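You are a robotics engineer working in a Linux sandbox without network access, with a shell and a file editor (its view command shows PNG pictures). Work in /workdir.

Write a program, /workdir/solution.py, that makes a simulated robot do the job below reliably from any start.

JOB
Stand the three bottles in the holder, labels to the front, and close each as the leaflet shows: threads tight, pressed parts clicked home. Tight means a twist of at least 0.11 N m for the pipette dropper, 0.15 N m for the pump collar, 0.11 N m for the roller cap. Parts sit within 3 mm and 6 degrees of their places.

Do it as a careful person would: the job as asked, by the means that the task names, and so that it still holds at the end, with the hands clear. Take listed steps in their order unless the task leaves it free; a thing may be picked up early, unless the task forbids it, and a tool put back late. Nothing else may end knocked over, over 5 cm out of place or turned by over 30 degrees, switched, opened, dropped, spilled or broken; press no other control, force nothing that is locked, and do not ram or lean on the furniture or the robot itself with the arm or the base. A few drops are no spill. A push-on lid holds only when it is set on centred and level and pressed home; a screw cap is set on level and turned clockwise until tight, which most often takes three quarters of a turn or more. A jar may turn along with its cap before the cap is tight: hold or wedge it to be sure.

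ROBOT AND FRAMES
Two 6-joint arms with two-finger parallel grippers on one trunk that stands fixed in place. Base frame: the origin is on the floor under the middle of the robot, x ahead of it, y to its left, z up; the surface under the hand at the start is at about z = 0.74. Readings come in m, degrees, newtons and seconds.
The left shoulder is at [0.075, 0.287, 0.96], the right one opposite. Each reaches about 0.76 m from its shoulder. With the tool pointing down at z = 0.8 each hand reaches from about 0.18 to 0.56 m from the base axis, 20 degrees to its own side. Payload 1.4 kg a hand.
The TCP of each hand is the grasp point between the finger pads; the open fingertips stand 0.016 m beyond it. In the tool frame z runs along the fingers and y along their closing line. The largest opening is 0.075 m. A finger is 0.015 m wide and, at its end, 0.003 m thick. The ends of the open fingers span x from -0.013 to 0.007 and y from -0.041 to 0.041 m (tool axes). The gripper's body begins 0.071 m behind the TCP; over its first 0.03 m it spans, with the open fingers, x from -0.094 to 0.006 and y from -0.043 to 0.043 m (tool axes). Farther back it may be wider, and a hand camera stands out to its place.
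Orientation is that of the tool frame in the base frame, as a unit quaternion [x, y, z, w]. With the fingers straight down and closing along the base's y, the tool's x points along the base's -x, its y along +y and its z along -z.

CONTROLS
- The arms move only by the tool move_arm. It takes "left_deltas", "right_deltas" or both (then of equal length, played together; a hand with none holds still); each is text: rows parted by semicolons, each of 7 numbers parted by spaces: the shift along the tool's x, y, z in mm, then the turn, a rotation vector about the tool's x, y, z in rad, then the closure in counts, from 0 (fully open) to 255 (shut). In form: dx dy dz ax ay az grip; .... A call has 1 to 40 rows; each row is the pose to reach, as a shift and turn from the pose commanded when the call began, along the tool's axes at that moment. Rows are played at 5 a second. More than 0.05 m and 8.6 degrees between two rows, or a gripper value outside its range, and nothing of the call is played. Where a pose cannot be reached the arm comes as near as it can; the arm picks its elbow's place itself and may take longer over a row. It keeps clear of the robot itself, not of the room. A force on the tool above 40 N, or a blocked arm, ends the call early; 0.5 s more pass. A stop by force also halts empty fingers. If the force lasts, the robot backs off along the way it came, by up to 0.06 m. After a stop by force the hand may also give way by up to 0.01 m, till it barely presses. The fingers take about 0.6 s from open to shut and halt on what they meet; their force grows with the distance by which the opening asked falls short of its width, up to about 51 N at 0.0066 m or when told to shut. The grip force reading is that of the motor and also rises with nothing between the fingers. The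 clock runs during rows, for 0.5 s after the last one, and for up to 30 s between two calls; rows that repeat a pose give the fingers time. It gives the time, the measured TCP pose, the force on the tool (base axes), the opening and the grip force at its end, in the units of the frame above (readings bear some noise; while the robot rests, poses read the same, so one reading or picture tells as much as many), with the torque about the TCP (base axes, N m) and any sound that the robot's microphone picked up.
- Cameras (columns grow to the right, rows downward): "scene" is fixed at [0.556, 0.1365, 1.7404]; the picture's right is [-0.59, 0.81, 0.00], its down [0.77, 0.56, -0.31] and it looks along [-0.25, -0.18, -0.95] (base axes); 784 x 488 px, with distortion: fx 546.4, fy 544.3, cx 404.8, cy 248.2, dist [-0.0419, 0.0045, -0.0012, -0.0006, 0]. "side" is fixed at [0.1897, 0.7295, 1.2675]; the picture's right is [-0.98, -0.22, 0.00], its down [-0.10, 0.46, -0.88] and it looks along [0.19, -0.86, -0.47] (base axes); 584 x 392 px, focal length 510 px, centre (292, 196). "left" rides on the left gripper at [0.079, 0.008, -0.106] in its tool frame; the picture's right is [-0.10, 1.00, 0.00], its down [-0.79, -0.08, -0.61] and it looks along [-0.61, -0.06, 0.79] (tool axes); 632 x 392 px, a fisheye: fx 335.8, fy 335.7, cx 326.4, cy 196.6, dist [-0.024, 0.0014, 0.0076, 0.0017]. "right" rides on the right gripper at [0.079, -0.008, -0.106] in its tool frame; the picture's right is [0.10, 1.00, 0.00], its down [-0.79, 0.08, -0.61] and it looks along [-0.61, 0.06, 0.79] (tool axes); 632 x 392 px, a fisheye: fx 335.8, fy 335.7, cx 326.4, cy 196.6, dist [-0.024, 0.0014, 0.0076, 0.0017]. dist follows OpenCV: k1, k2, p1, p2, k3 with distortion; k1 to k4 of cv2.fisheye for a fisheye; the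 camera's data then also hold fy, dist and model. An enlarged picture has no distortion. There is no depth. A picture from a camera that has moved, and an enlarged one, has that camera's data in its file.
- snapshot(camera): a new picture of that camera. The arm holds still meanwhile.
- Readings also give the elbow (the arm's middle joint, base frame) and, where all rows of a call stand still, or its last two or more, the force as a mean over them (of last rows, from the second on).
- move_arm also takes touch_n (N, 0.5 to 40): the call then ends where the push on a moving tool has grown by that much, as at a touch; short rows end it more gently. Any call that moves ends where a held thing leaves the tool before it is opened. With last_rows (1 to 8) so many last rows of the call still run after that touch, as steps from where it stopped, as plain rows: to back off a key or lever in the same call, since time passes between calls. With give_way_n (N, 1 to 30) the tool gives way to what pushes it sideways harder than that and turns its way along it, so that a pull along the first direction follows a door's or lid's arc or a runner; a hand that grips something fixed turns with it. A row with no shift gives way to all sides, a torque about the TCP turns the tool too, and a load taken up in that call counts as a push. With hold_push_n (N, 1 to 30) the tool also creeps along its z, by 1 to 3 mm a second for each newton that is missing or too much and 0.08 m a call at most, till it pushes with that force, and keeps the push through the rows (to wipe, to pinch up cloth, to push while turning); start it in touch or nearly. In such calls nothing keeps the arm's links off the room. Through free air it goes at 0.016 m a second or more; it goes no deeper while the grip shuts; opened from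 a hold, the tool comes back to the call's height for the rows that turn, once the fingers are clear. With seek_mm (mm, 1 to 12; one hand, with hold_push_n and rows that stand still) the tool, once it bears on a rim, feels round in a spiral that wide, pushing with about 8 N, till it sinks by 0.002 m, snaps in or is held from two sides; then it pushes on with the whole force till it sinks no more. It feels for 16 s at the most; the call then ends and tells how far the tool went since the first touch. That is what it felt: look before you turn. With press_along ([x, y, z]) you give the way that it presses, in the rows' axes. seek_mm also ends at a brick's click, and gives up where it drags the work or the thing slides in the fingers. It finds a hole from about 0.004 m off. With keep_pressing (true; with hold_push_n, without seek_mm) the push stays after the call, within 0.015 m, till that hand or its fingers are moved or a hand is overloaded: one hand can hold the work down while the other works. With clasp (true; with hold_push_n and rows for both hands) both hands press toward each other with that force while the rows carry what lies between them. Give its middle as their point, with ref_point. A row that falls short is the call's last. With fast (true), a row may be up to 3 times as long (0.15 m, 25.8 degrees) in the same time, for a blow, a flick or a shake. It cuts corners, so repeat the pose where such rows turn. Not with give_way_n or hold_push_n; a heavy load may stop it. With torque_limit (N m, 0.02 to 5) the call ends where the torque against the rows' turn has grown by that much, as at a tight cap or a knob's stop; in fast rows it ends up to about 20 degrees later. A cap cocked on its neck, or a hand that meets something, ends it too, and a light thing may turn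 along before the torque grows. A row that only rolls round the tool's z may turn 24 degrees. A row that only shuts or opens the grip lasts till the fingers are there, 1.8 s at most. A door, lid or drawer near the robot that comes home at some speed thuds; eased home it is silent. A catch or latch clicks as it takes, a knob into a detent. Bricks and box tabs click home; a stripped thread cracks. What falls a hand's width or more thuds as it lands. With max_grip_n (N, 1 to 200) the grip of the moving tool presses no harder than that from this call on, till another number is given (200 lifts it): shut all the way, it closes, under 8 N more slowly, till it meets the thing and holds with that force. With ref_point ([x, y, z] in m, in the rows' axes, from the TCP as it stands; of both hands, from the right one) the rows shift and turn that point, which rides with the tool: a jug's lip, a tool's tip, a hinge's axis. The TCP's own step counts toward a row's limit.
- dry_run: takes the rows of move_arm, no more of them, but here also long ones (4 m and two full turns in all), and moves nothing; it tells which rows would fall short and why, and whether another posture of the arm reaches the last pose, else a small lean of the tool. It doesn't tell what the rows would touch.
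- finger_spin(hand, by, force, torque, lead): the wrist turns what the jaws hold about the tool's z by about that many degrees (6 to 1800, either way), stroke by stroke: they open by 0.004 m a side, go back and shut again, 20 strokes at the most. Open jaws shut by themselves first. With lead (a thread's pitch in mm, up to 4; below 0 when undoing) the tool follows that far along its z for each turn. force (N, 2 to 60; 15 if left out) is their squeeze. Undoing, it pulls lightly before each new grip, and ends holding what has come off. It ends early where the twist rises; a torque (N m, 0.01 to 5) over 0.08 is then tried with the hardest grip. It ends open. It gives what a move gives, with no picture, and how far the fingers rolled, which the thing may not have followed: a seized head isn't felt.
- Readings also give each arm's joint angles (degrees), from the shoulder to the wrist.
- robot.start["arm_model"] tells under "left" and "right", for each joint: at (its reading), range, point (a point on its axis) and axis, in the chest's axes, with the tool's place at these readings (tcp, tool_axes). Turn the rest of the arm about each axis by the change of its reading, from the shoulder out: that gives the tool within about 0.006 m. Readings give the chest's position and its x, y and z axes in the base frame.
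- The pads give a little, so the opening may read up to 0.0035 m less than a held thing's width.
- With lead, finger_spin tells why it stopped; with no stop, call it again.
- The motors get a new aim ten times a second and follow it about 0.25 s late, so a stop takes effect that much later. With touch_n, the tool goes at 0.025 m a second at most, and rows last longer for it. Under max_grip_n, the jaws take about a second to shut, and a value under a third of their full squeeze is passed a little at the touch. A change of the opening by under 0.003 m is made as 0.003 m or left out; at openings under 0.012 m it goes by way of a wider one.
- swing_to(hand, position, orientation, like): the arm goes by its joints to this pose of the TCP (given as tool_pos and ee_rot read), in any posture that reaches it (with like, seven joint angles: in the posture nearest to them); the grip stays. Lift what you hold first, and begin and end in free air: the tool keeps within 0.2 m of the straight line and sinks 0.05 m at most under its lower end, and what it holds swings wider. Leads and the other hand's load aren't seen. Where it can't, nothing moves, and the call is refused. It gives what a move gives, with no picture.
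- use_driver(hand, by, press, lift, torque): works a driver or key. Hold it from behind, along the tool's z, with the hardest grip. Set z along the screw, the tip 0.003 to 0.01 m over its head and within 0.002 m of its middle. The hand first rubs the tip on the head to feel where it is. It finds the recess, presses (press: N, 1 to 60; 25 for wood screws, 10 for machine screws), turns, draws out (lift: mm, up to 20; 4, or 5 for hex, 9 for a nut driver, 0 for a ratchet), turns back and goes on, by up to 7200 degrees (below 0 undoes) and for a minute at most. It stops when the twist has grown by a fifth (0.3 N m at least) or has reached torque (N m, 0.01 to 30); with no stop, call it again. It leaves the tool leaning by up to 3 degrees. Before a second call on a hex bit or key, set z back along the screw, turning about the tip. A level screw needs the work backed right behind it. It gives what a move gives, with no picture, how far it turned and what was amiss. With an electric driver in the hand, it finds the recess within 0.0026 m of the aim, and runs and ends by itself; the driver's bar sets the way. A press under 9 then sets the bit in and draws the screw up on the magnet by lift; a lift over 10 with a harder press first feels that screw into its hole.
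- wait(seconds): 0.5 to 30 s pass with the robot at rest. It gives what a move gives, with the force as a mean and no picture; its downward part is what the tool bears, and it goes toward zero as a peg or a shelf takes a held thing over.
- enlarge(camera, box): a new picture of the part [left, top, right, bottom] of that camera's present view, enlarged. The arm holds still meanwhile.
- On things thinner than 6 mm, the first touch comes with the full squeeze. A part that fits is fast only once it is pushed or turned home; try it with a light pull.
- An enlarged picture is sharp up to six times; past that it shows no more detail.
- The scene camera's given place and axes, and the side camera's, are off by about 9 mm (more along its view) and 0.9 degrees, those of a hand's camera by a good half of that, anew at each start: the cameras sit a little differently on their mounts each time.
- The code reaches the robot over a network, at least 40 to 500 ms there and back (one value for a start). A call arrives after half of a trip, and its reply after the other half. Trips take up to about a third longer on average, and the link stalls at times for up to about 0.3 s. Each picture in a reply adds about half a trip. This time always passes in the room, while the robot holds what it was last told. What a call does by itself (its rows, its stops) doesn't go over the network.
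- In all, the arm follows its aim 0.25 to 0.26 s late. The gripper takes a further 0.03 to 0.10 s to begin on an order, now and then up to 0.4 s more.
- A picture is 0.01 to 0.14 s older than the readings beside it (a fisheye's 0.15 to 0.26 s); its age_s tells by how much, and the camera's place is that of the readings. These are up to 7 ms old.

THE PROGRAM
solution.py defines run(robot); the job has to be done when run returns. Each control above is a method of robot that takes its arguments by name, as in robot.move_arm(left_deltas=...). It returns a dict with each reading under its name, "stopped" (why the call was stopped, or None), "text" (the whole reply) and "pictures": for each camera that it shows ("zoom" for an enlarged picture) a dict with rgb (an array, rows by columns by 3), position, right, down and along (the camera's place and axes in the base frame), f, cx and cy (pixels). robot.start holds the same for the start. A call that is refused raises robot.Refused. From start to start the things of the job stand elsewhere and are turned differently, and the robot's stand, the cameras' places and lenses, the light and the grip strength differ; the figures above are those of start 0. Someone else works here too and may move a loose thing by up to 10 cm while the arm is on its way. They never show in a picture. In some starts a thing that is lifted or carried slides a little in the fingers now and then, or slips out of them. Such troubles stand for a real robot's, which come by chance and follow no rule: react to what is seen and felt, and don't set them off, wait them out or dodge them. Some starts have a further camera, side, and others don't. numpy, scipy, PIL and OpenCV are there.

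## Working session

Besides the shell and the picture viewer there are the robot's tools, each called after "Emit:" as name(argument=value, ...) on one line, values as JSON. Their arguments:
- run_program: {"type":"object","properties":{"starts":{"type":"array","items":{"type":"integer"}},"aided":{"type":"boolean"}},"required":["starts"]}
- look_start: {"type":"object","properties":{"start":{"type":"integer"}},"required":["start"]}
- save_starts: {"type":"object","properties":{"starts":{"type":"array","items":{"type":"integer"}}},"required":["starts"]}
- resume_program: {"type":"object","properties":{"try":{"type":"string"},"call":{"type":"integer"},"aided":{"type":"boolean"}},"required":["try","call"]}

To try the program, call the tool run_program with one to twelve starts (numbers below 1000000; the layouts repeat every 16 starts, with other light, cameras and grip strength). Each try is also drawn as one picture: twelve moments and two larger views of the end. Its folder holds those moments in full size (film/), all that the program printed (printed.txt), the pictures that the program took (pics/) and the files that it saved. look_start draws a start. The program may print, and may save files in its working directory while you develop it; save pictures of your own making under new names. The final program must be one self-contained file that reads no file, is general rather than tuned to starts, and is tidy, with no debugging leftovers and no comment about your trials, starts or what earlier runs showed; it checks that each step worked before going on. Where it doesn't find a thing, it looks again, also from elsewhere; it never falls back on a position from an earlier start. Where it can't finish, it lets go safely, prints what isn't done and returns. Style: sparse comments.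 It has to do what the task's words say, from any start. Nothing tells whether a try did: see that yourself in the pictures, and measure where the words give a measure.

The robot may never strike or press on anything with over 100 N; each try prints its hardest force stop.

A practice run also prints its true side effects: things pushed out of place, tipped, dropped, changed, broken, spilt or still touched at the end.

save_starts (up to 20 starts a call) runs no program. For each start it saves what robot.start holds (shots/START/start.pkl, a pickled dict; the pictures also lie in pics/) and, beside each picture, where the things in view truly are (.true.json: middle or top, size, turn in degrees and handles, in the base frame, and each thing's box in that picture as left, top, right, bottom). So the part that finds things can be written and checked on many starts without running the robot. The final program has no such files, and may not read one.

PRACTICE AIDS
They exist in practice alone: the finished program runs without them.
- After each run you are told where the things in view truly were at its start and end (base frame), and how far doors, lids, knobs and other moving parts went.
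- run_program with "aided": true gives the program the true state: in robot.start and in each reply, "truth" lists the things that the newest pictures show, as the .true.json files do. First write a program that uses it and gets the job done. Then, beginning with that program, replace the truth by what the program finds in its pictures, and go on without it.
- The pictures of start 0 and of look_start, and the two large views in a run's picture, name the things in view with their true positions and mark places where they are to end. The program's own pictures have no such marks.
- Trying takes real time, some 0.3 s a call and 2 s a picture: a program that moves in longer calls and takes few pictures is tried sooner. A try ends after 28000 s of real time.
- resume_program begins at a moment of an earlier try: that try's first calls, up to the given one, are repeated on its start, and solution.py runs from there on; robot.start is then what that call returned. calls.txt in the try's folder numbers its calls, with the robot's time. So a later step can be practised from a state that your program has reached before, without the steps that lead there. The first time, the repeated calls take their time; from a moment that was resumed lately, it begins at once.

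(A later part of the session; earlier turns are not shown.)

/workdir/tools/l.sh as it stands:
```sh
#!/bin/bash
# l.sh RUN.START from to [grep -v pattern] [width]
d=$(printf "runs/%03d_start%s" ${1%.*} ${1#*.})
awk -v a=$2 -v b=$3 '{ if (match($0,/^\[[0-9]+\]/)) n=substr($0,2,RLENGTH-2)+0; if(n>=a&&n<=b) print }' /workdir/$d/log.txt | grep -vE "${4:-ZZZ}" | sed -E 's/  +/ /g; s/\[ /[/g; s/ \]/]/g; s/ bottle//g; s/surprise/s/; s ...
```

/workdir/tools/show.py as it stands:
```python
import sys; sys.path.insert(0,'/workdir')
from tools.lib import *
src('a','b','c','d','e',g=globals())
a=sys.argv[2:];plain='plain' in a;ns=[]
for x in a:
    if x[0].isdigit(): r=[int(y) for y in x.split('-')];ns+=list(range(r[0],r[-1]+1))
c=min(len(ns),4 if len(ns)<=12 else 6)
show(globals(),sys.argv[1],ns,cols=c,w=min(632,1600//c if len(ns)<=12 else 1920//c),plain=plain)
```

View /workdir/v/a.jpg

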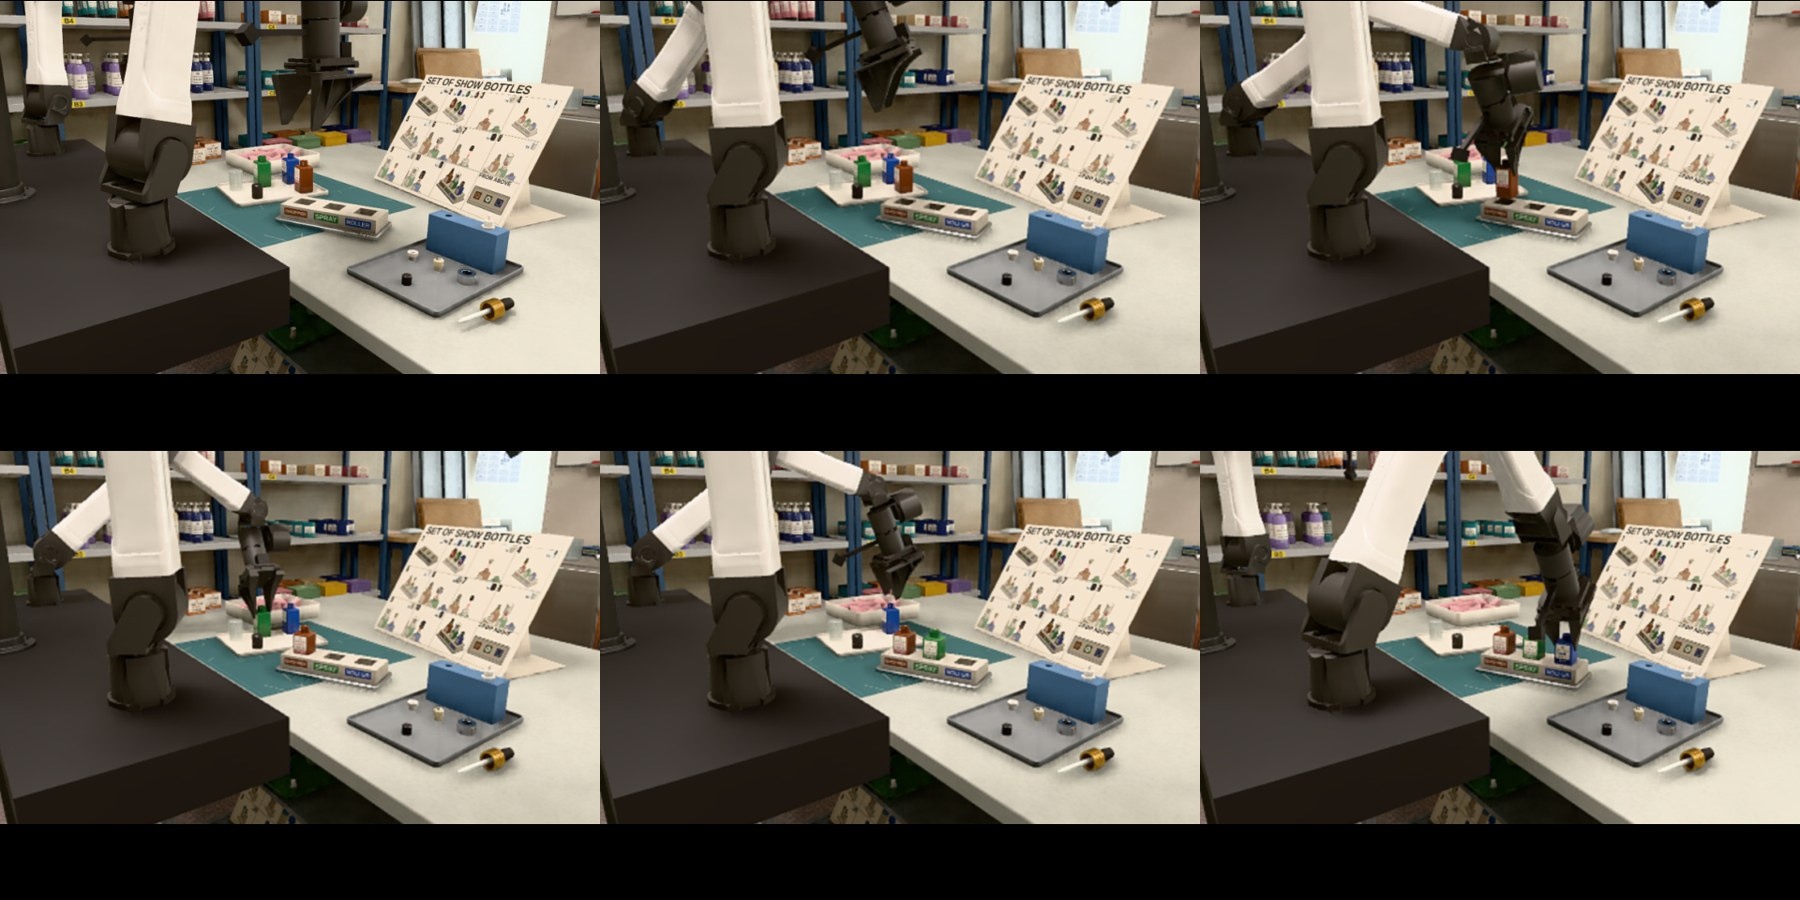

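```bash
cd /workdir; grep -n '=====\|TROUBLE' runs/040_start100/log.txt | cut -c1-100 | sed -n '/= cover/,/= ball/p'; bash tools/l.sh 40.100 460 504 'pic |settle|NOT SEEN (holder|rack|grey|white)|fit (holder|rack|grey|white|cap|green|blue|brown|dropper|collar|button|wiper|ball|pump)' 200
```

```text
746:[400] ===== cover t=789 real 1046
765:[413] ===== held cover t=816 real 1073
772:[416] ===== over cover t=821 real 1082
1037:[493] TROUBLE the cover doesn't go in
1044:[504] ===== cover t=1014 real 1397
1068:[519] ===== held cover t=1041 real 1422
1075:[522] ===== over cover t=1045 real 1429
1103:[537] ===== ball t=1070 real 1472
[460] fit cover sup 0.58 weak 0.33 n 232 s 0.7 [-0.04 0.05 0.01 -0.01 -0.01 0.]
[460] line up [-1.1 0.9] aim [1.67 -0.85] gap 30.991 tilt [3. -1.89 0.04] <cover [544 -158 865 915] y-160 t4> <green [545 -159 754 828] y-23 t0>
[462] fit cover sup 0.53 weak 0.28 n 231 s 0.3 [0.01 -0.01 -0.01 0. 0.03 -0.]
[462] line up [0.96 0.04] aim [1.67 -0.85] gap 32.547 tilt [3.32 -2.34 -0.21] <cover [546 -158 867 917] y-160 t5> <green [545 -159 754 828] y-23 t0>
[464] fit cover sup 0.51 weak 0.31 n 227 s 0.6 [0.04 -0.03 -0.01 0.01 0.02 -0.]
[464] line up [2.05 -0.44] aim [1.67 -0.85] gap 33.859 tilt [3.53 -2.62 -0.37] <cover [547 -158 868 918] y-160 t5> <green [545 -159 754 828] y-23 t0>
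[465] swung in [1.26 0.32 14.16] entry 17.500 [-4.7 -2.1 3.8] lag [-0.06 1.91 -0.24 0.08 0. -0.09]
[466] rubbed [1.13 0.05 13.79]
[467] NOT SEEN pump sup 0.00 weak 0.00 n 0 s 1.4 [-0.13 0.02 -0.14 0.01 -0.12 0.]
[467] NOT SEEN button sup 0.00 weak 0.00 n 0 s 13.1 [0.28 -1.38 -1.32 0. -0. 0.]
[467] fit cover sup 0.54 weak 0.33 n 239 s 0.6 [0.05 -0.02 -0.01 -0.01 0.01 -0.]
[467] seen [1.21 -0.19 15.2] <cover [541 -160 833 881] y-160 t1> <green [546 -159 754 828] y-23 t0>
[467] resting [0.72 -0.72] expected [2.05 -0.44]
[467] turn 350.000 cost 0.013 rise 0.000
[470] fit cover sup 0.58 weak 0.34 n 230 s 0.4 [-0.03 0.03 0.01 0.01 -0.01 0.]
[470] line up [-0.6 1.57] aim [2.3 1.21] gap 31.006 tilt [2.93 -2.07 0.06] <cover [545 -157 865 915] y-159 t4> <green [546 -159 754 828] y-23 t0>
[472] fit cover sup 0.55 weak 0.31 n 226 s 0.3 [-0.01 0.03 0. 0. 0.02 0.]
[472] line up [2.31 1.7] aim [2.3 1.21] gap 33.106 tilt [3.65 -2.36 0.02] <cover [547 -157 867 917] y-160 t5> <green [546 -159 754 828] y-23 t0>
[473] swung in [0.82 2.04 14.51] entry 17.500 [-4. -1.5 3.4] lag [-0.02 1.98 -0.25 0.06 0.03 -0.04]
[474] rubbed [0.84 1.69 14.24]
[475] NOT SEEN pump sup 0.00 weak 0.00 n 0 s 7.5 [-0.2 -0.24 -1.17 -0.3 0.01 0.02]
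[475] NOT SEEN button sup 0.00 weak 0.00 n 0 s 14.0 [0.11 -1.32 -1.26 -0. 0. -0.]
[475] fit cover sup 0.56 weak 0.32 n 239 s 0.5 [0.04 -0.02 -0. -0. -0. 0.]
[475] seen [0.7 1.88 15.11] <cover [542 -159 833 881] y-160 t1> <green [546 -159 754 828] y-23 t0>
[475] resting [1.13 1.37] expected [2.31 1.7]
[475] turn 350.000 cost 0.013 rise 0.000
[478] fit cover sup 0.57 weak 0.37 n 231 s 0.3 [-0. 0.01 -0. -0.02 -0.03 0.]
[478] line up [-0.42 -1.09] aim [1.04 -0.93] gap 29.895 tilt [2.69 -2.3 -0.55] <cover [545 -159 864 914] y-160 t4> <green [546 -159 754 828] y-23 t0>
[480] fit cover sup 0.57 weak 0.42 n 233 s 0.7 [-0.04 0.05 0. -0.01 -0.02 0.]
[480] line up [0.29 -1.41] aim [1.04 -0.93] gap 30.548 tilt [2.9 -2.38 -0.56] <cover [545 -160 865 914] y-160 t4> <green [546 -159 754 828] y-23 t0>
[482] fit cover sup 0.51 weak 0.31 n 229 s 0.4 [0.02 -0.01 0. 0.01 0.03 -0.]
[482] line up [1.55 -0.51] aim [1.04 -0.93] gap 31.950 tilt [3.33 -2.56 -0.44] <cover [547 -159 866 916] y-160 t5> <green [546 -159 754 828] y-23 t0>
[483] swung in [1.24 -0.26 14.45] entry 17.500 [-5.9 -2.2 2.2] lag [0.01 1.94 -0.23 0.09 -0. -0.06]
[484] rubbed [1.08 -0.67 14.03]
[485] NOT SEEN pump sup 0.00 weak 0.00 n 0 s 1.7 [-0.16 0.02 -0.18 0. -0.12 0.]
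[485] NOT SEEN button sup 0.00 weak 0.00 n 0 s 13.8 [0.21 -1.36 -1.3 0. 0. 0.]
[485] fit cover sup 0.53 weak 0.34 n 239 s 0.5 [0.05 -0.03 -0.01 -0.01 0.01 0.]
[485] seen [0.88 -0.47 15.39] <cover [541 -160 833 881] y-160 t1> <green [546 -159 754 828] y-23 t0>
[485] resting [0.35 -0.83] expected [1.55 -0.51]
[485] turn 350.000 cost 0.013 rise 0.000
[488] fit cover sup 0.59 weak 0.33 n 232 s 0.9 [-0.05 0.06 0.03 0. -0.03 0.]
[488] line up [-2.32 2.07] aim [0.22 1.3] gap 29.060 tilt [2.92 -1.49 0.27] <cover [543 -157 863 912] y-159 t4> <green [546 -159 754 828] y-23 t0>
[490] fit cover sup 0.57 weak 0.34 n 231 s 0.5 [-0.03 0.03 0.01 -0.01 -0.01 0.]
[490] line up [-0.15 1.88] aim [0.22 1.3] gap 30.747 tilt [3.36 -1.85 0.1] <cover [545 -157 865 914] y-159 t4> <green [546 -159 754 828] y-23 t0>
[491] swung in [-0.87 0.94 14.82] entry 17.500 [-6. -1.2 3.2] lag [0.04 1.97 -0.24 0.12 0.05 -0.08]
[492] rubbed [-1.6 1.13 14.51]
[493] NOT SEEN pump sup 0.00 weak 0.00 n 0 s 2.3 [-0.19 0. -0.29 -0.01 -0.12 0.01]
[493] NOT SEEN button sup 0.00 weak 0.00 n 0 s 14.3 [0.07 -1.32 -1.26 -0. -0. 0.]
[493] fit cover sup 0.58 weak 0.40 n 239 s 0.3 [0.03 -0.01 0. 0. -0. 0.]
[493] seen [-1.69 0.93 15.49] <cover [540 -159 834 881] y-159 t0> <green [546 -159 754 828] y-23 t0>
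[493] resting [-1.37 1.51] expected [-0.15 1.88]
[493] TROUBLE the cover doesn't go in
[497] fit cover sup 0.57 weak 0.13 n 302 s 5.2 [-0.49 -0.29 3.62 0.52 -0.53 0.01]
[499] put down 1.845 [-0.5 0.8 3.7] <cover [579 32 744 791] y-140 t0>
[502] fit cover sup 0.64 weak 0.41 n 279 s 0.5 [0.17 0.65 0.86 -0.19 0.39 0.]
[502] left cover [586.9 17.53 746.37] [-0.21 0.49 -14.79] <cover [579 32 744 791] y-140 t0>
[504] ===== cover t=1014 real 1397
[504] PLAN direct cover 2.216 here 0.907 there 0.174
[504] PLAN cover 2.216 right h 26 lean 34 spin 50 bank 0 via None
```

```bash
cd /workdir; bash tools/l.sh 40.100 400 430 'settle|NOT SEEN (holder|rack|grey|white)|fit (holder|rack|grey|white|cap|blue|brown|dropper|wiper|ball)' 170 | head -70
```

```text
[400] pic 145 f 1455
[400] fit green sup 0.86 weak 0.69 n 102 s 2.9 [-0.27 0.17 1.53 -0.13 -0.12 0.14]
[400] fit button sup 0.78 weak 0.61 n 321 s 1.7 [-0.6 0.65 -0.23 0.19 -0.94 0.02]
[400] left button [0.52 0.91 88.2] [0.51 -0.13 49.76] <button [545 -159 843 857] y-61 t0>
[400] ===== cover t=789 real 1046
[400] PLAN direct cover 5.265 here 0.022 there 0.174
[400] PLAN cover 5.265 right h 26 lean 46 spin 40 bank 0 via None
[402] pic 146 f 650
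[402] fit cover sup 0.69 weak 0.06 n 239 s 2.3 [-0.73 -3.54 -2.83 -0.06 0.39 -0.42]
[402] hover [-5.58 5.98 5.13] opening 58.000 play 12.500
[402] close in [32.56 -8.33 31.25] 45.131 seen
[405] pic 147 f 993
[405] fit cover SLIP sup 0.68 weak 0.35 n 314 s 1.2 [0.15 -1.56 4.2 -1.32 1.78 -0.13]
[405] close in [-9.71 -1.16 -4.69] -10.163 seen
[408] pic 148 f 968
[408] fit cover SLIP sup 0.66 weak 0.49 n 377 s 0.8 [0.58 1.28 -0.85 -2.01 0.96 0.18]
[408] close in [-1.8 0.34 1.78] -0.048 seen
[409] gripped 31.600 from 58.200 rows 7 force 25.700
[411] STILL MOVING [0.22 0.43 3.14]
[413] pic 149 f 983
[413] fit cover sup 0.62 weak 0.50 n 298 s 1.5 [0.23 0.86 -0.45 1.76 -1.09 -0.07]
[413] ===== held cover t=816 real 1073
[413] turn 350.000 cost 0.016 rise 0.000
[415] pic 150 f 982
[415] fit cover sup 0.54 weak 0.34 n 298 s 0.5 [-0.06 0.05 0. -0.04 0.09 0.01]
[416] pic 151 f 553
[416] fit green SLIP sup 0.76 weak 0.59 n 127 s 0.8 [1.06 0.29 -0.4 0.24 -0.08 0.61]
[416] ===== over cover t=821 real 1082
[416] turn 350.000 cost 0.014 rise 0.000
[419] pic 152 f 711
[419] fit green sup 0.78 weak 0.26 n 91 s 1.1 [0.6 1.76 0.88 0.43 0.16 -0.15]
[419] fit pump sup 0.70 weak 0.53 n 64 s 3.0 [0.28 -0.09 -0.38 -0.11 0.37 -0.03]
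[419] fit collar sup 0.79 weak 0.61 n 180 s 1.2 [0.01 -0.11 0.1 -0.1 0.1 0.03]
[419] fit button sup 0.66 weak 0.31 n 139 s 2.0 [0.04 -0.06 0.29 -0.06 0.14 0.02]
[419] fit cover sup 0.56 weak 0.30 n 217 s 1.0 [-0.1 -0.01 0. -0.01 -0.1 0.01]
[419] line up [-2.08 0.52] aim [0. 0.] gap 29.624 tilt [2.5 -2.04 0.22] <cover [546 -157 862 913] y-160 t6> <green [546 -159 754 828] y-24 t0>
[421] pic 153 f 711
[421] fit green sup 0.76 weak 0.21 n 86 s 0.7 [-0.18 0.18 0.02 0.08 0.05 -0.04]
[421] fit pump sup 0.67 weak 0.44 n 67 s 1.7 [0.16 0.04 -0.12 -0.03 0.08 -0.02]
[421] fit collar sup 0.78 weak 0.59 n 177 s 0.6 [0.03 -0.04 0.04 -0.04 0.03 0.01]
[421] fit button sup 0.72 weak 0.31 n 147 s 0.8 [0.16 -0.06 -0.04 -0.05 0.09 0.01]
[421] fit cover sup 0.56 weak 0.28 n 217 s 1.1 [-0.03 0.07 0.01 -0.06 -0.1 0.01]
[421] line up [-1.14 -0.15] aim [0. 0.] gap 30.545 tilt [2.56 -2.35 0.15] <cover [547 -158 863 914] y-161 t6> <green [546 -159 754 828] y-24 t0>
[423] pic 154 f 705
[423] fit green sup 0.76 weak 0.22 n 86 s 1.0 [0.45 -0.61 0.09 -0.09 -0.05 -0.19]
[423] fit pump sup 0.68 weak 0.44 n 66 s 0.8 [0.06 0.01 -0.08 0. 0. -0.]
[423] fit collar sup 0.79 weak 0.58 n 176 s 0.6 [0.04 -0.02 0.03 -0. 0.05 0.01]
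[423] fit button sup 0.70 weak 0.33 n 147 s 0.6 [0.13 -0.07 -0.05 -0. 0.01 0.]
[423] fit cover sup 0.56 weak 0.32 n 212 s 0.9 [-0.01 0.07 0.01 -0.02 -0.08 0.01]
[423] line up [-0.4 -0.17] aim [0. 0.] gap 31.187 tilt [2.79 -2.4 0.21] <cover [547 -158 864 914] y-161 t6> <green [546 -159 754 828] y-24 t0>
[424] swung in [0.18 -0.06 15.25] entry 17.500 [-5.6 -1.3 3.7] lag [0. 1.94 -0.23 0.36 0.03 -0.02]
[425] rubbed [-0.03 -0.11 15.14]
[426] pic 155 f 736
[426] fit green sup 0.86 weak 0.70 n 165 s 2.6 [-0.16 -0.08 -0.47 -0.02 0.44 0.3]
[426] NOT SEEN pump sup 0.00 weak 0.00 n 0 s 13.6 [-1.18 0.53 -1.12 0. -0. 0.]
[426] fit collar sup 0.78 weak 0.41 n 70 s 1.8 [-0.18 0.11 -0.03 -0.12 -0.16 -0.]
[426] NOT SEEN button sup 0.00 weak 0.00 n 0 s 13.2 [0.36 -1.42 -1.27 0. -0. -0.]
[426] fit cover sup 0.56 weak 0.41 n 223 s 0.9 [0.01 -0.02 -0.03 -0.09 -0.06 0.]
[426] seen [-0.24 -0.15 15.6] <cover [543 -159 832 881] y-161 t3> <green [546 -159 754 829] y-24 t1>
[426] resting [-0.59 -0.08] expected [-0.4 -0.17]
[426] turn 350.000 cost 0.014 rise 0.000
[429] pic 156 f 710
[429] fit green sup 0.78 weak 0.23 n 86 s 0.8 [0.26 -0.3 0.28 0.05 -0.03 -0.04]
[429] fit pump sup 0.67 weak 0.41 n 66 s 0.9 [0.02 -0.02 -0.15 -0.02 0. -0.]
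[429] fit collar sup 0.79 weak 0.53 n 181 s 0.7 [0.04 -0.06 0.02 0.03 0.03 -0.]
[429] fit button sup 0.66 weak 0.33 n 147 s 0.7 [0.11 -0.08 -0.02 0.02 0. 0.]
[429] fit cover SLIP sup 0.59 weak 0.31 n 214 s 1.4 [2.9 3.13 -0.57 6.92 -6.31 -0.17]
[429] line up [2.86 1.08] aim [0.6 0.] gap 31.084 tilt [9.58 -8.58 -0.16] <cover [548 -157 862 914] y-160 t8> <green [546 -159 754 828] y-24 t0>
```

```bash
cd /workdir; python3 tools/show.py 40.100 146 148 149 150 154 155; cp v/a.jpg v/b.jpg; python3 tools/show.py 40.100 149 154 plain
```

```text
(no output)
```

View /workdir/v/b.jpg

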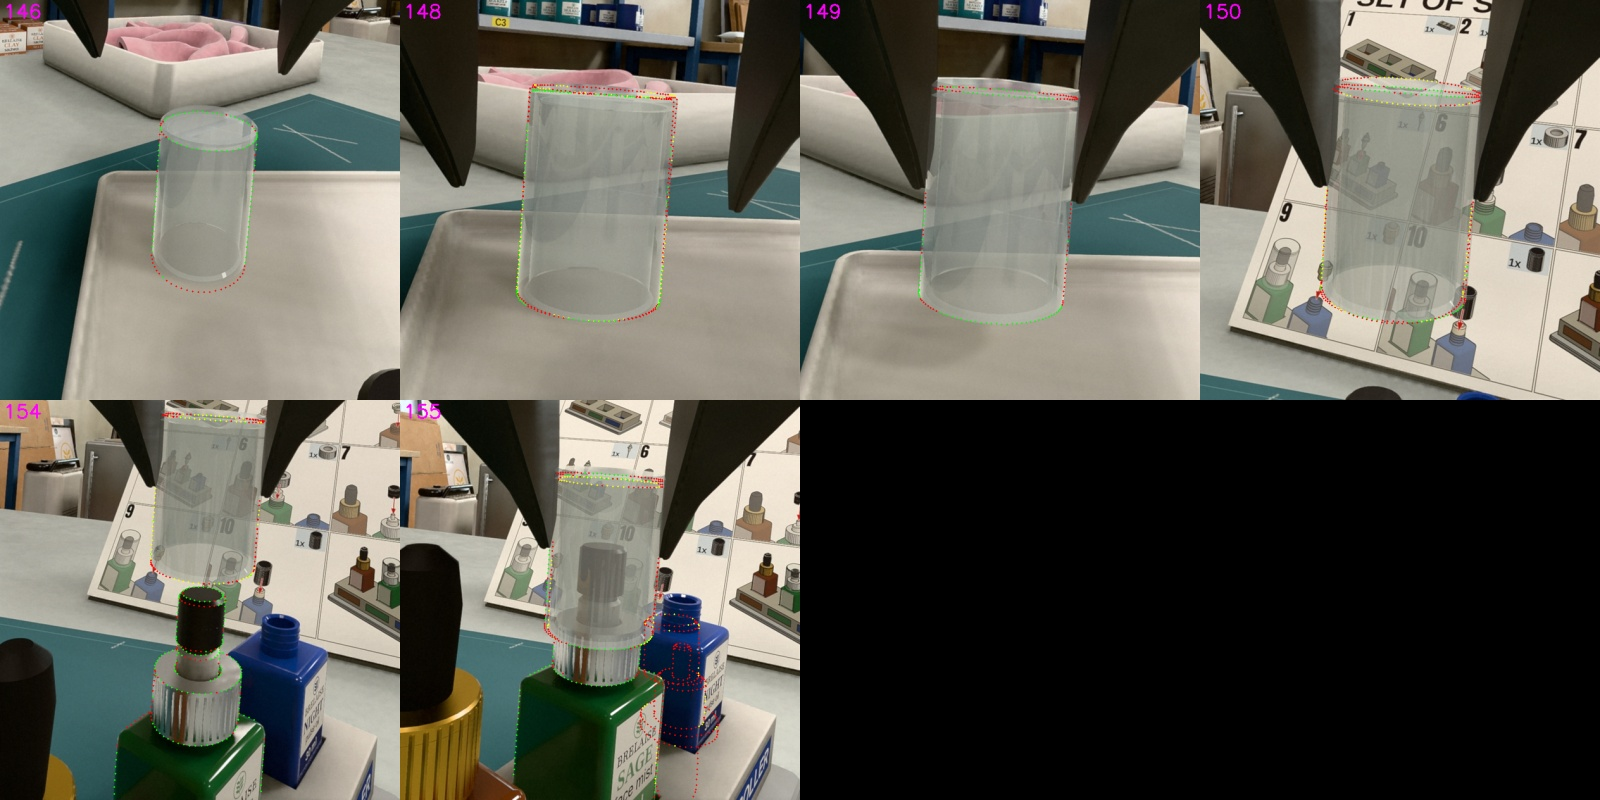

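View /workdir/v/a.jpg

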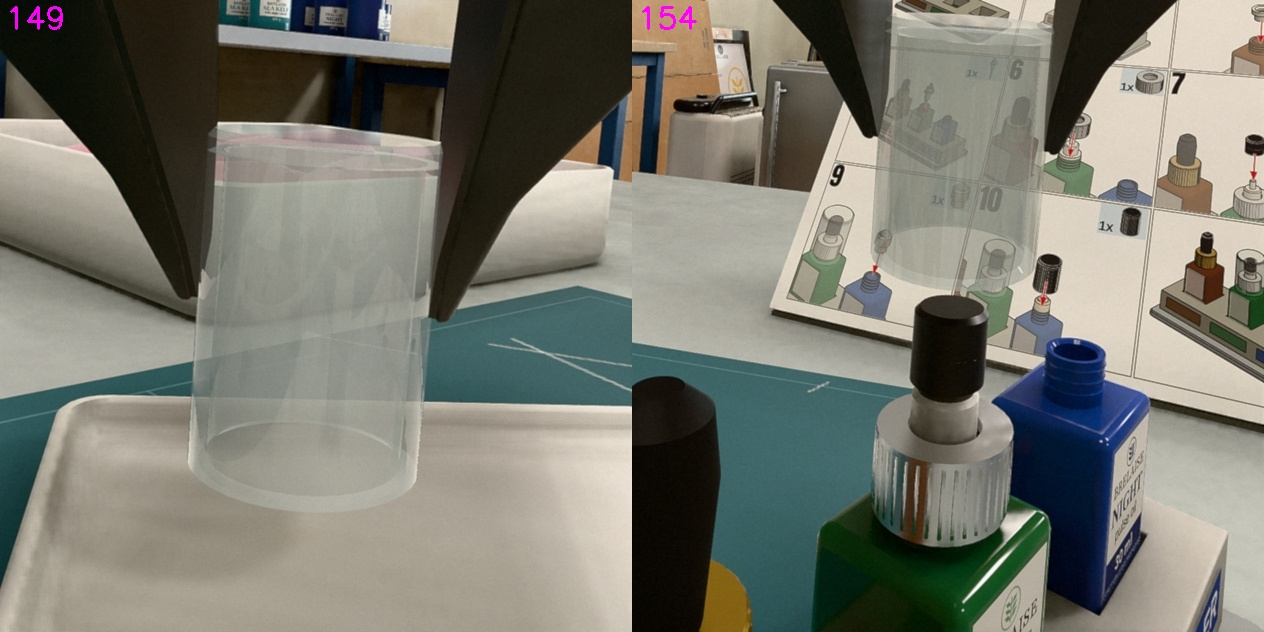

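```bash
cd /workdir; cat src/b_shapes.py src/c_vision.py; sed -n '/^class Sighting/,$p' src/d_belief.py
```

```text
# ---------------------------------------------------------------- solids
# A solid gives the points and tangents of the edges that an eye may see, and tells what lies in it.

def line_points(a, b, step, trim=0.0):
    a, b = np.asarray(a, float), np.asarray(b, float)
    length = norm(b - a)
    n = max(1, int(round(length / step)))
    s = trim + (np.arange(n) + 0.5) / n * (length - 2 * trim)
    t = (b - a) / length
    return a + s[:, None] * t, np.tile(t, (n, 1))


def stacked(pieces):
    pieces = list(pieces) or [(np.zeros((0, 3)), np.zeros((0, 3)))]
    return np.vstack([p for p, _ in pieces]), np.vstack([t for _, t in pieces])


def bounds(solid):
    """The middle and the radius of a ball round the solid."""
    if not hasattr(solid, "ball"):
        hull = solid.hull()
        middle = (hull.min(0) + hull.max(0)) / 2
        solid.ball = middle, float(np.linalg.norm(hull - middle, axis=1).max())
    return solid.ball


class Lathe:
    """A solid of revolution. Its outline is (r, z) pairs, anticlockwise; a third entry marks a smooth corner."""

    def __init__(self, *outline):
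        self.rz = np.array([p[:2] for p in outline], float)
        self.smooth = [len(p) > 2 for p in outline]
        d = np.roll(self.rz, -1, 0) - self.rz
        self.normals = unit(np.c_[d[:, 1], -d[:, 0]])
        self.foot = self.rz[:, 1].min() - 1
        cells = np.round((self.rz - [0, self.foot]) * 10).astype(np.int32)
        grid = np.zeros(cells.max(0)[::-1] + 10, np.uint8)
        cv2.fillPoly(grid, [cells], 1)
        self.grid = cv2.erode(grid, np.ones((5, 5), np.uint8)) > 0

    def inside(self, P):
        i = np.clip((P[..., 2] - self.foot) * 10 + 0.5, 0, self.grid.shape[0] - 1).astype(int)
        j = np.clip(np.hypot(P[..., 0], P[..., 1]) * 10 + 0.5, 0, self.grid.shape[1] - 1).astype(int)
        return self.grid[i, j]

    def edges(self, eye, step):
        out, away, toward = [], norm(eye[:2]) + 1e-9, bearing(eye)
        for i, (r, z) in enumerate(self.rz):
            if r > 0:
                n = max(10, int(2 * np.pi * r / step))
                a = toward + (np.arange(n) + 0.5) * 2 * np.pi / n
                if self.smooth[i]:
                    facing = [nr * (away * np.cos(a - toward) - r) + nz * (eye[2] - z)
                              for nr, nz in (self.normals[i - 1], self.normals[i])]
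                    a = a[facing[0] * facing[1] < 0]
                out.append((np.c_[r * np.cos(a), r * np.sin(a), z + 0 * a], np.c_[-np.sin(a), np.cos(a), 0 * a]))
            nr, nz = self.normals[i]
            r2, z2 = self.rz[(i + 1) % len(self.rz)]
            c = (nr * r - nz * (eye[2] - z)) / (nr * away) if nr > 0.1 else 2
            if abs(c) < 1 and np.hypot(r2 - r, z2 - z) > 0.5 * step:
                for a in toward + np.arccos(c) * np.array([-1, 1]):
                    out.append(line_points([r * np.cos(a), r * np.sin(a), z],
                                           [r2 * np.cos(a), r2 * np.sin(a), z2], step))
        return stacked(out)

    def hull(self):
        a = np.arange(12) * np.pi / 6
        return np.vstack([np.c_[r * np.cos(a), r * np.sin(a), z + 0 * a] for r, z in self.rz])

    def skin(self):
        rings = []
        for a, b in zip(self.rz, np.roll(self.rz, -1, 0)):
            for r, z in np.linspace(a, b, int(norm(b - a) / 5) + 1, endpoint=False):
                t = np.linspace(0, 2 * np.pi, int(1.5 * r) + 1, endpoint=False)
                rings.append(np.c_[r * np.cos(t), r * np.sin(t), z + 0 * t])
        return np.vstack(rings)


class Box:
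    """A box; with rounded edges only its outline is seen."""

    def __init__(self, low, high, radius=0.0):
        self.middle = (np.array(low, float) + high) / 2
        self.half = np.array(high, float) - self.middle - radius
        self.radius = radius

    def depth(self, P):
        d = np.abs(P - self.middle) - self.half
        if not self.radius:
            return -d.max(-1)
        return self.radius - np.linalg.norm(np.maximum(d, 0), axis=-1)

    def inside(self, P):
        return self.depth(P) > 0.1

    def edges(self, eye, step):
        out, axes = [], np.eye(3)
        for k in np.flatnonzero(self.half > 0.5):
            i, j = (k + 1) % 3, (k + 2) % 3
            for si, sj in ((1, 1), (1, -1), (-1, 1), (-1, -1)):
                if (si < 0 and not self.half[i]) or (sj < 0 and not self.half[j]):
                    continue
                p = self.middle + si * self.half[i] * axes[i] + sj * self.half[j] * axes[j]
                if self.radius:
                    v = eye - p
                    turn = np.arccos(min(1.0, self.radius / np.hypot(v[i], v[j])))
                    a = wrap(np.arctan2(sj * v[j], si * v[i]) + np.array([-turn, turn]))
                    a = a[(a >= 0) & (a <= np.pi / 2)]
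                    if not len(a):
                        continue
                    p = p + self.radius * (si * np.cos(a[0]) * axes[i] + sj * np.sin(a[0]) * axes[j])
                out.append(line_points(p - self.half[k] * axes[k], p + self.half[k] * axes[k], step, 0.4))
        return stacked(out)

    def hull(self):
        signs = np.array([[x, y, z] for x in (-1, 1) for y in (-1, 1) for z in (-1, 1)])
        return self.middle + signs * (self.half + self.radius)

    def skin(self):
        half = self.half + self.radius
        P = np.stack(np.meshgrid(*(np.linspace(-1, 1, int(h / 4) + 2) for h in half)), -1).reshape(-1, 3)
        return self.middle + P[np.abs(P).max(1) == 1] * half


class Union:
    """Solids, each at a pose of its own if one is given, less some box-shaped hollows."""

    def __init__(self, *members, hollows=()):
        self.members = [m if isinstance(m, tuple) else (m, np.eye(4)) for m in members]
        self.hollows = hollows

    def inside(self, P):
        hit = np.zeros(P.shape[:-1], bool)
        for solid, T in self.members:
            hit |= solid.inside(apply(inv(T), P))
        for hollow in self.hollows:
            hit &= hollow.depth(P) < -0.1
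        return hit

    def edges(self, eye, step):
        out = [hollow.edges(eye, step) for hollow in self.hollows]
        for solid, T in self.members:
            P, t = solid.edges(apply(inv(T), eye), step)
            out.append((apply(T, P), t @ T[:3, :3].T))
        return stacked(out)

    def hull(self):
        return np.vstack([apply(T, solid.hull()) for solid, T in self.members])

    def skin(self):
        return np.vstack([apply(T, solid.skin()) for solid, T in self.members])


class Fingers:
    """Both fingers in the tool's frame, at an opening."""

    # Corners of one finger, with y counted from its tip's inner face.
    OUTER = np.array([[6.12, 3.11, 14.28], [6.12, 7.82, -12.04], [6.12, 24.03, -51.0]])
    BACK = np.array([[-13.46, -0.1, 6.12], [-47.12, 1.96, -30.6]])
    TIP = np.array([[6.12, 0.0, 15.81], [6.12, 2.55, 15.81]])

    def __init__(self, width, margin=0.0):
        self.margin = margin
        self.width = 1.02 * width

    def inside(self, P):
        x, y, z = P[..., 0], np.abs(P[..., 1]) - self.width / 2, P[..., 2]
        outer = np.interp(z, self.OUTER[::-1, 2], self.OUTER[::-1, 1])
        inner = np.interp(z, self.BACK[::-1, 2], self.BACK[::-1, 1])
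        back = np.interp(z, [-55, -30, 16], [-94, -48, -6])
        m = self.margin - 0.3
        finger = (y > inner - min(m, 0.1)) & (y < outer + m) & (x > back - 1.4 * m) & (z < self.TIP[0, 2] + m)
        body = (z < -60 + m) & (x > -94 - m) & (np.abs(P[..., 1]) < np.maximum(43, self.width / 2 + 22) + m)
        return (finger | body) & (x < self.OUTER[0, 0] + m)

    def edges(self, eye, step):
        lines = [self.OUTER[:2], self.OUTER[1:], self.BACK, self.TIP]
        gap = np.array([0, self.width / 2, 0])
        return stacked(line_points((a + gap) * [1, s, 1], (b + gap) * [1, s, 1], step * share, trim)
                       for (a, b), share, trim in zip(lines, (1, 1.5, 2, 0.15), (2, 3, 2, 0.7)) for s in (-1, 1))

    def hull(self):
        return Box([-46, -self.width / 2 - 24, -50], [6, self.width / 2 + 24, 16]).hull()
# ---------------------------------------------------------------- seeing

RAY_STEPS = np.cumsum(0.4 * 1.075 ** np.arange(48))


class Fit:
    """A pose in the camera's frame, what the picture tells of it, and the share of its edges that were found,
    in all and on its weakest side."""

    def __init__(self, T, info, hits, outward):
        self.T, self.info, self.count = T, info, len(hits)
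        self.support = float(hits.sum() / max(self.count, 1))
        sides = np.arange(8) * np.pi / 4
        weights = np.maximum(outward @ [np.cos(sides), np.sin(sides)], 0) ** 6
        shares = (hits @ weights + 0.3) / (weights.sum(0) + 1)
        self.weakest = float(shares[weights.sum(0) > 2].min(initial=self.support))


class View:
    """An undistorted picture. Poses that its methods take are in the camera's frame."""

    def __init__(self, rgb, f, centre):
        self.rgb, self.f, self.centre = np.asarray(rgb, np.float32), f, centre
        self.size = np.array(self.rgb.shape[1::-1])
        self.maps = {}
        self.soft = cv2.GaussianBlur(self.rgb, (0, 0), 1.0)
        self.gx = cv2.Sobel(self.soft, cv2.CV_32F, 1, 0, scale=0.125)
        self.gy = cv2.Sobel(self.soft, cv2.CV_32F, 0, 1, scale=0.125)
        self.slope = np.sqrt((self.gx ** 2 + self.gy ** 2).sum(2))
        self.grain = max(0.35, float(np.percentile(self.slope[::4, ::4], 40)))

    def reduced(self, k):
        """The picture k times smaller, in which only strong edges count."""
        if k > 1 and -k not in self.maps:
            w, h = self.size // k
            rgb = self.rgb[:h * k, :w * k].reshape(h, k, w, k, 3).mean((1, 3))
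            small = View(rgb, self.f / k, (self.centre + 0.5) / k - 0.5)
            small.grain = max(small.grain, 0.005 * float(np.percentile(rgb, 80)))
            self.maps[-k] = small
        return self.maps.get(-k, self)

    def project(self, P):
        return P[..., :2] / np.maximum(P[..., 2:], 1.0) * self.f + self.centre

    def on_level(self, camera, uv, z):
        d = np.c_[(uv - self.centre) / self.f, np.ones(len(uv))] @ camera[:3, :3].T
        return camera[:3, 3] + d * (z - camera[2, 3]) / np.minimum(d[:, 2:], -1e-6)

    def shows(self, uv, border=4):
        return ((uv > border) & (uv < self.size - 1 - border)).all(-1)

    def sample(self, image, uv):
        uv = np.asarray(uv, np.float32)
        flat = uv.reshape(len(uv), -1, 2)
        got = cv2.remap(image, flat[..., 0], flat[..., 1], cv2.INTER_LINEAR, borderMode=cv2.BORDER_REPLICATE)
        return got.reshape(uv.shape[:-1] + image.shape[2:])

    def hidden(self, P, blockers):
        hit, rays = np.zeros(len(P), bool), unit(P)
        for solid, T in blockers:
            middle, radius = bounds(solid)
            ahead = ((P - apply(T, middle)) * rays).sum(1)
            near = (np.linalg.norm(np.cross(rays, apply(T, middle)), axis=1) < radius) & (ahead > -radius) & ~hit
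            if near.any():
                ahead = ahead[near, None]
                steps = np.where(ahead > radius, ahead + np.linspace(-radius, radius, len(RAY_STEPS)), RAY_STEPS)
                hit[near] = solid.inside(apply(inv(T), P[near, None] - rays[near, None] * steps[..., None])).any(1)
        return hit

    def visible_edges(self, solid, T, blockers=(), gap=5.0, whole=False):
        P, t = solid.edges(inv(T)[:3, 3], gap * norm(T[:3, 3]) / self.f)
        Q = apply(T, P)
        keep = (self.shows(self.project(Q)) | whole) & (Q[:, 2] > 20)
        keep &= np.linalg.norm(np.cross(unit(Q), t @ T[:3, :3].T), axis=1) > 0.25
        keep[keep] = ~self.hidden(Q[keep], [(solid, T), *blockers])
        return P[keep], t[keep]

    def outline(self, P, t, T):
        Q = apply(T, P)
        uv = self.project(Q)
        along = unit(self.project(Q + 0.05 * t @ T[:3, :3].T) - uv)
        return Q, uv, np.c_[-along[:, 1], along[:, 0]]

    def nearest_edges(self, uv, n, reach):
        """Along each normal: the offset of the likeliest edge, and how clear that edge is."""
        s = np.arange(-reach - 1, reach + 1.01, 0.5)
        at = uv[:, None] + s[:, None] * n[:, None]
        side = np.c_[n[:, 1], -n[:, 0]][:, None]
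        gx = sum(self.sample(self.gx, at + k * side) for k in (-1.5, 0, 1.5)) / 3
        gy = sum(self.sample(self.gy, at + k * side) for k in (-1.5, 0, 1.5)) / 3
        nx, ny = n[:, 0, None, None], n[:, 1, None, None]
        across = np.linalg.norm(gx * nx + gy * ny, axis=2)
        askew = np.linalg.norm(gy * nx - gx * ny, axis=2)
        a, b, c = across[:, :-4], across[:, 2:-2], across[:, 4:]
        peak = (b >= across[:, 1:-3]) & (b > across[:, 3:-1]) & (askew[:, 2:-2] < 0.5 * b)
        clear = np.where(peak, b ** 2 / (b ** 2 + (3 * self.grain) ** 2), 0)
        best = (clear * b ** 0.25 * np.exp(-0.7 * (s[2:-2] / reach) ** 2)).argmax(1)
        rows = np.arange(len(uv))
        a, b, c = a[rows, best], b[rows, best], c[rows, best]
        shift = np.clip(0.5 * (c - a) / np.maximum(2 * b - a - c, 1e-6), -0.6, 0.6)
        return s[2:-2][best] + shift, clear[rows, best]

    def refine(self, solid, T, prior, mean=None, blockers=(), reach=6.0, gap=4.0):
        """Moves the solid until its edges lie on those of the picture."""
        mean = T if mean is None else mean
        for k, r in enumerate(np.r_[np.geomspace(reach, 2.0, 6), 2.0]):
            if k % 3 == 0:
                P, t = self.visible_edges(solid, T, blockers, gap)
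            if len(P) < 8:
                return Fit(T, np.zeros((6, 6)), np.zeros(0), np.zeros((0, 2)))
            Q, uv, n = self.outline(P, t, T)
            off, clear = self.nearest_edges(uv, n, r)
            g = np.c_[n, -(n * Q[:, :2]).sum(1) / Q[:, 2]] * self.f / Q[:, 2:] @ T[:3, :3]
            J = np.c_[g, np.cross(P, g)]
            pull, x = twist(inv(T) @ mean), np.zeros(6)
            for scale in (r / 2, r / 3, r / 4):
                w = clear / (1 + ((off - J @ x) / scale) ** 2) ** 2 * min(1.0, 40 / len(P)) / (0.15 * r) ** 2
                info = J.T @ (w[:, None] * J)
                x = np.linalg.solve(info + prior, J.T @ (w * off) + prior @ pull)
            T = T @ from_twist(x)
        outward = n * np.sign(((uv - uv.mean(0)) * n).sum(1))[:, None]
        near = np.clip(0.2 * self.f / Q[:, 2], 0.8, 1.3)
        return Fit(T, info, clear * np.exp(-0.5 * ((off - J @ x) / near) ** 2), outward)

    def edge_maps(self, slack):
        """For each of twelve directions: how clear an edge lies within slack pixels."""
        if slack not in self.maps:
            xx, xy, yy = (self.gx ** 2).sum(2), (self.gx * self.gy).sum(2), (self.gy ** 2).sum(2)
            total = xx + yy + 1e-6
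            clear = total / (total + (4 * self.grain) ** 2 + 0.5 * cv2.GaussianBlur(total, (0, 0), 2.5))
            disc = cv2.getStructuringElement(cv2.MORPH_ELLIPSE, (2 * slack + 1,) * 2)
            maps = []
            for a in np.arange(12) * np.pi / 12:
                c, s = np.float32(np.cos(a)), np.float32(np.sin(a))
                share = np.square(np.square(np.square((xx * c * c + 2 * xy * c * s + yy * s * s) / total)))
                m = cv2.GaussianBlur(cv2.dilate(clear * share, disc), (0, 0), 0.5 * slack + 0.3)
                m[[0, -1]] = m[:, [0, -1]] = 0.15
                maps.append(m)
            self.maps[slack] = np.array(maps)
        return self.maps[slack]

    def match(self, solid, T, shifts, slack, blockers=(), most=120, whole=False):
        """How well the solid's edges agree with the picture for each of many shifts of it."""
        P, t = self.visible_edges(solid, T, blockers, max(4.0, 4 * bounds(solid)[1] * self.f / norm(T[:3, 3]) / most), whole)
        if len(P) < 8:
            return np.zeros(len(shifts))
        some = np.unique(np.linspace(0, len(P) - 1, most).astype(int))
        Q, _, n = self.outline(P[some], t[some], T)
        which = np.round(np.arctan2(n[:, 1], n[:, 0]) * 12 / np.pi).astype(int) % 12
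        uv = np.clip(self.project(Q + shifts[:, None]) + 0.5, 0, self.size - 1).astype(int)
        return self.edge_maps(slack)[which, uv[..., 1], uv[..., 0]].mean(1)

    def search(self, solid, T, cov, blockers=(), tries=3):
        """Fits the solid at the places that match best among those that the covariance allows."""
        middle, radius = bounds(solid)
        centre = apply(T, middle)
        ray, pixel = unit(centre), centre[2] / self.f
        side = unit(np.cross([0, 1, 0], ray))
        axes = np.array([side, np.cross(ray, side), ray])
        A = axes @ T[:3, :3] @ adjoint(pose(-middle))[:3]
        S = A @ cov @ A.T
        slope = np.linalg.solve(S[:2, :2], S[:2, 2])
        within = 3.5 * np.sqrt(np.diag(S)[:2]) + 2.0
        slack = int(np.clip(round(within.max() / pixel / 25), 1, 4))
        step = max(1.5 * slack * pixel, within.max() / 30)
        deep = step * norm(centre) / radius
        grid = np.stack(np.meshgrid(*(np.arange(-int(w / s), int(w / s) + 1) * s for w, s in (
            (within[0], step), (within[1], step), (3 * np.sqrt(S[2, 2] - slope @ S[:2, 2]), deep)))), -1)
        grid[..., 2] += grid[..., :2] @ slope
        shifts = grid.reshape(-1, 3) @ axes
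        values, ways = np.linalg.eigh(cov[3:, 3:] * ([[1, 1, 0], [1, 1, 0], [0, 0, 0]] if isinstance(solid, Lathe) else 1))
        turns = [np.zeros(3)]
        for sigma, way in zip(np.sqrt(values[1:]), ways.T[1:]):
            n = min(2, int(sigma * radius / pixel / (3 + 2 * slack) + 0.5 * (radius > 60)))
            turns = [v + way * k * 2 * sigma / (n + 0.5) for v in turns for k in range(-n, n + 1)]
        starts = [T @ turned(np.eye(4), v, middle) for v in turns]
        score = np.array([self.match(solid, start, shifts, slack, blockers).reshape(grid.shape[:3]) for start in starts])
        tops = np.flatnonzero((score == ndimage.maximum_filter(score, (1, 3, 3, 3))) & (score >= 0.85 * score.max()))
        tops = tops[np.argsort(-score.ravel()[tops])[:tries]]
        prior = np.linalg.inv(2 * cov)
        fits = [self.refine(solid, shifted(starts[i // len(shifts)], shifts[i % len(shifts)]), prior, T, blockers, 4.0 + slack)
                for i in tops]
        return max(fits, key=lambda fit: fit.support)


def as_view(picture):
    return View(picture["rgb"], float(picture["f"]), np.array([picture["cx"], picture["cy"]]) - 0.5)


def camera_pose(picture):
    axes = np.array([picture["right"], picture["down"], picture["along"]], float).T
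    return pose(np.array(picture["position"], float) * 1000, Rotation.from_matrix(axes).as_matrix())
class Sighting:
    """What a picture shows of a solid where its frame is thought to be. Slips are frames that may have moved
    unseen, each with a covariance."""

    def __init__(self, view, camera, frame, solid, blockers=(), slips=()):
        self.frame, self.slips, self.support, self.surprise = frame, slips, 0.0, 0.0
        T, H, _ = frame.belief.relative(camera, frame)
        H[:3, frame.size.at] += inv(T)[:3, 3:]
        T[:3, 3] /= 1 + frame.size.share
        cov = H @ frame.belief.cov @ H.T + doubt(0.1, 0.1, 0.1, 0.1)
        cov += sum(H[:, slipped.at] @ slip @ H[:, slipped.at].T for slipped, slip in slips)
        middle, radius = bounds(solid)
        centre = apply(T, middle)
        if centre[2] < 30 or not view.shows(view.project(centre), -radius * view.f / centre[2] / 2):
            return
        self.fit = fit = view.search(solid, T, cov, blockers)
        ray, pixel = unit(centre) @ T[:3, :3], centre[2] / view.f
        floor = doubt(0.2 * pixel, 0.2 * pixel, *[np.hypot(0.25 * pixel / radius / DEG, 0.08)] * 2)
        floor[:3, :3] += np.outer(ray, ray) * (norm(centre) * (0.25 * pixel / radius + 0.0008)) ** 2
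        A, prior = adjoint(pose(middle)), np.linalg.inv(cov)
        soften = np.linalg.inv(np.eye(6) + fit.info @ A @ floor @ A.T)
        info, pull = soften @ fit.info, soften @ (fit.info + prior / 2) @ twist(inv(T) @ fit.T)
        step = np.linalg.solve(prior + info, pull)
        self.surprise, self.lesson = np.sqrt(step @ prior @ step), (H, info, pull)
        if fit.count >= (45 if slips else 15) and self.surprise < 7 and (norm(step[:3]) < 13 or fit.weakest > 0.2):
            self.support = fit.support
        self.note = ('  fit', getattr(frame, 'name', 'fingers'), 'SLIP' * bool(slips), 'sup %.2f weak %.2f n %d surprise %.1f' % (fit.support, fit.weakest, fit.count, self.surprise), np.r_[step[:3], step[3:] / DEG], 'size %.1f%%' % (100 * frame.size.share))  #D
        self.drawn = [solid, fit.T, False, blockers]; DBG['draw'].append(self.drawn)  #D

    def beats(self, other, least):
        """A fit counts for less if it is of less of the outline, or is less likely than another that would do."""
        share = min(1.0, self.fit.count / other.fit.count / 0.85) if self.support and other.support else 1.0
        margin = 0.06 + 0.02 * (self.surprise ** 2 - other.surprise ** 2) * (other.support >= least)
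        return self.support * share > other.support + max(margin, -0.02)

    def learn(self):
        self.drawn[2] = True; dbg(*self.note)  #D
        for slipped, slip in self.slips:
            slipped.loosen(slip)
        self.frame.belief.update(*self.lesson)
```

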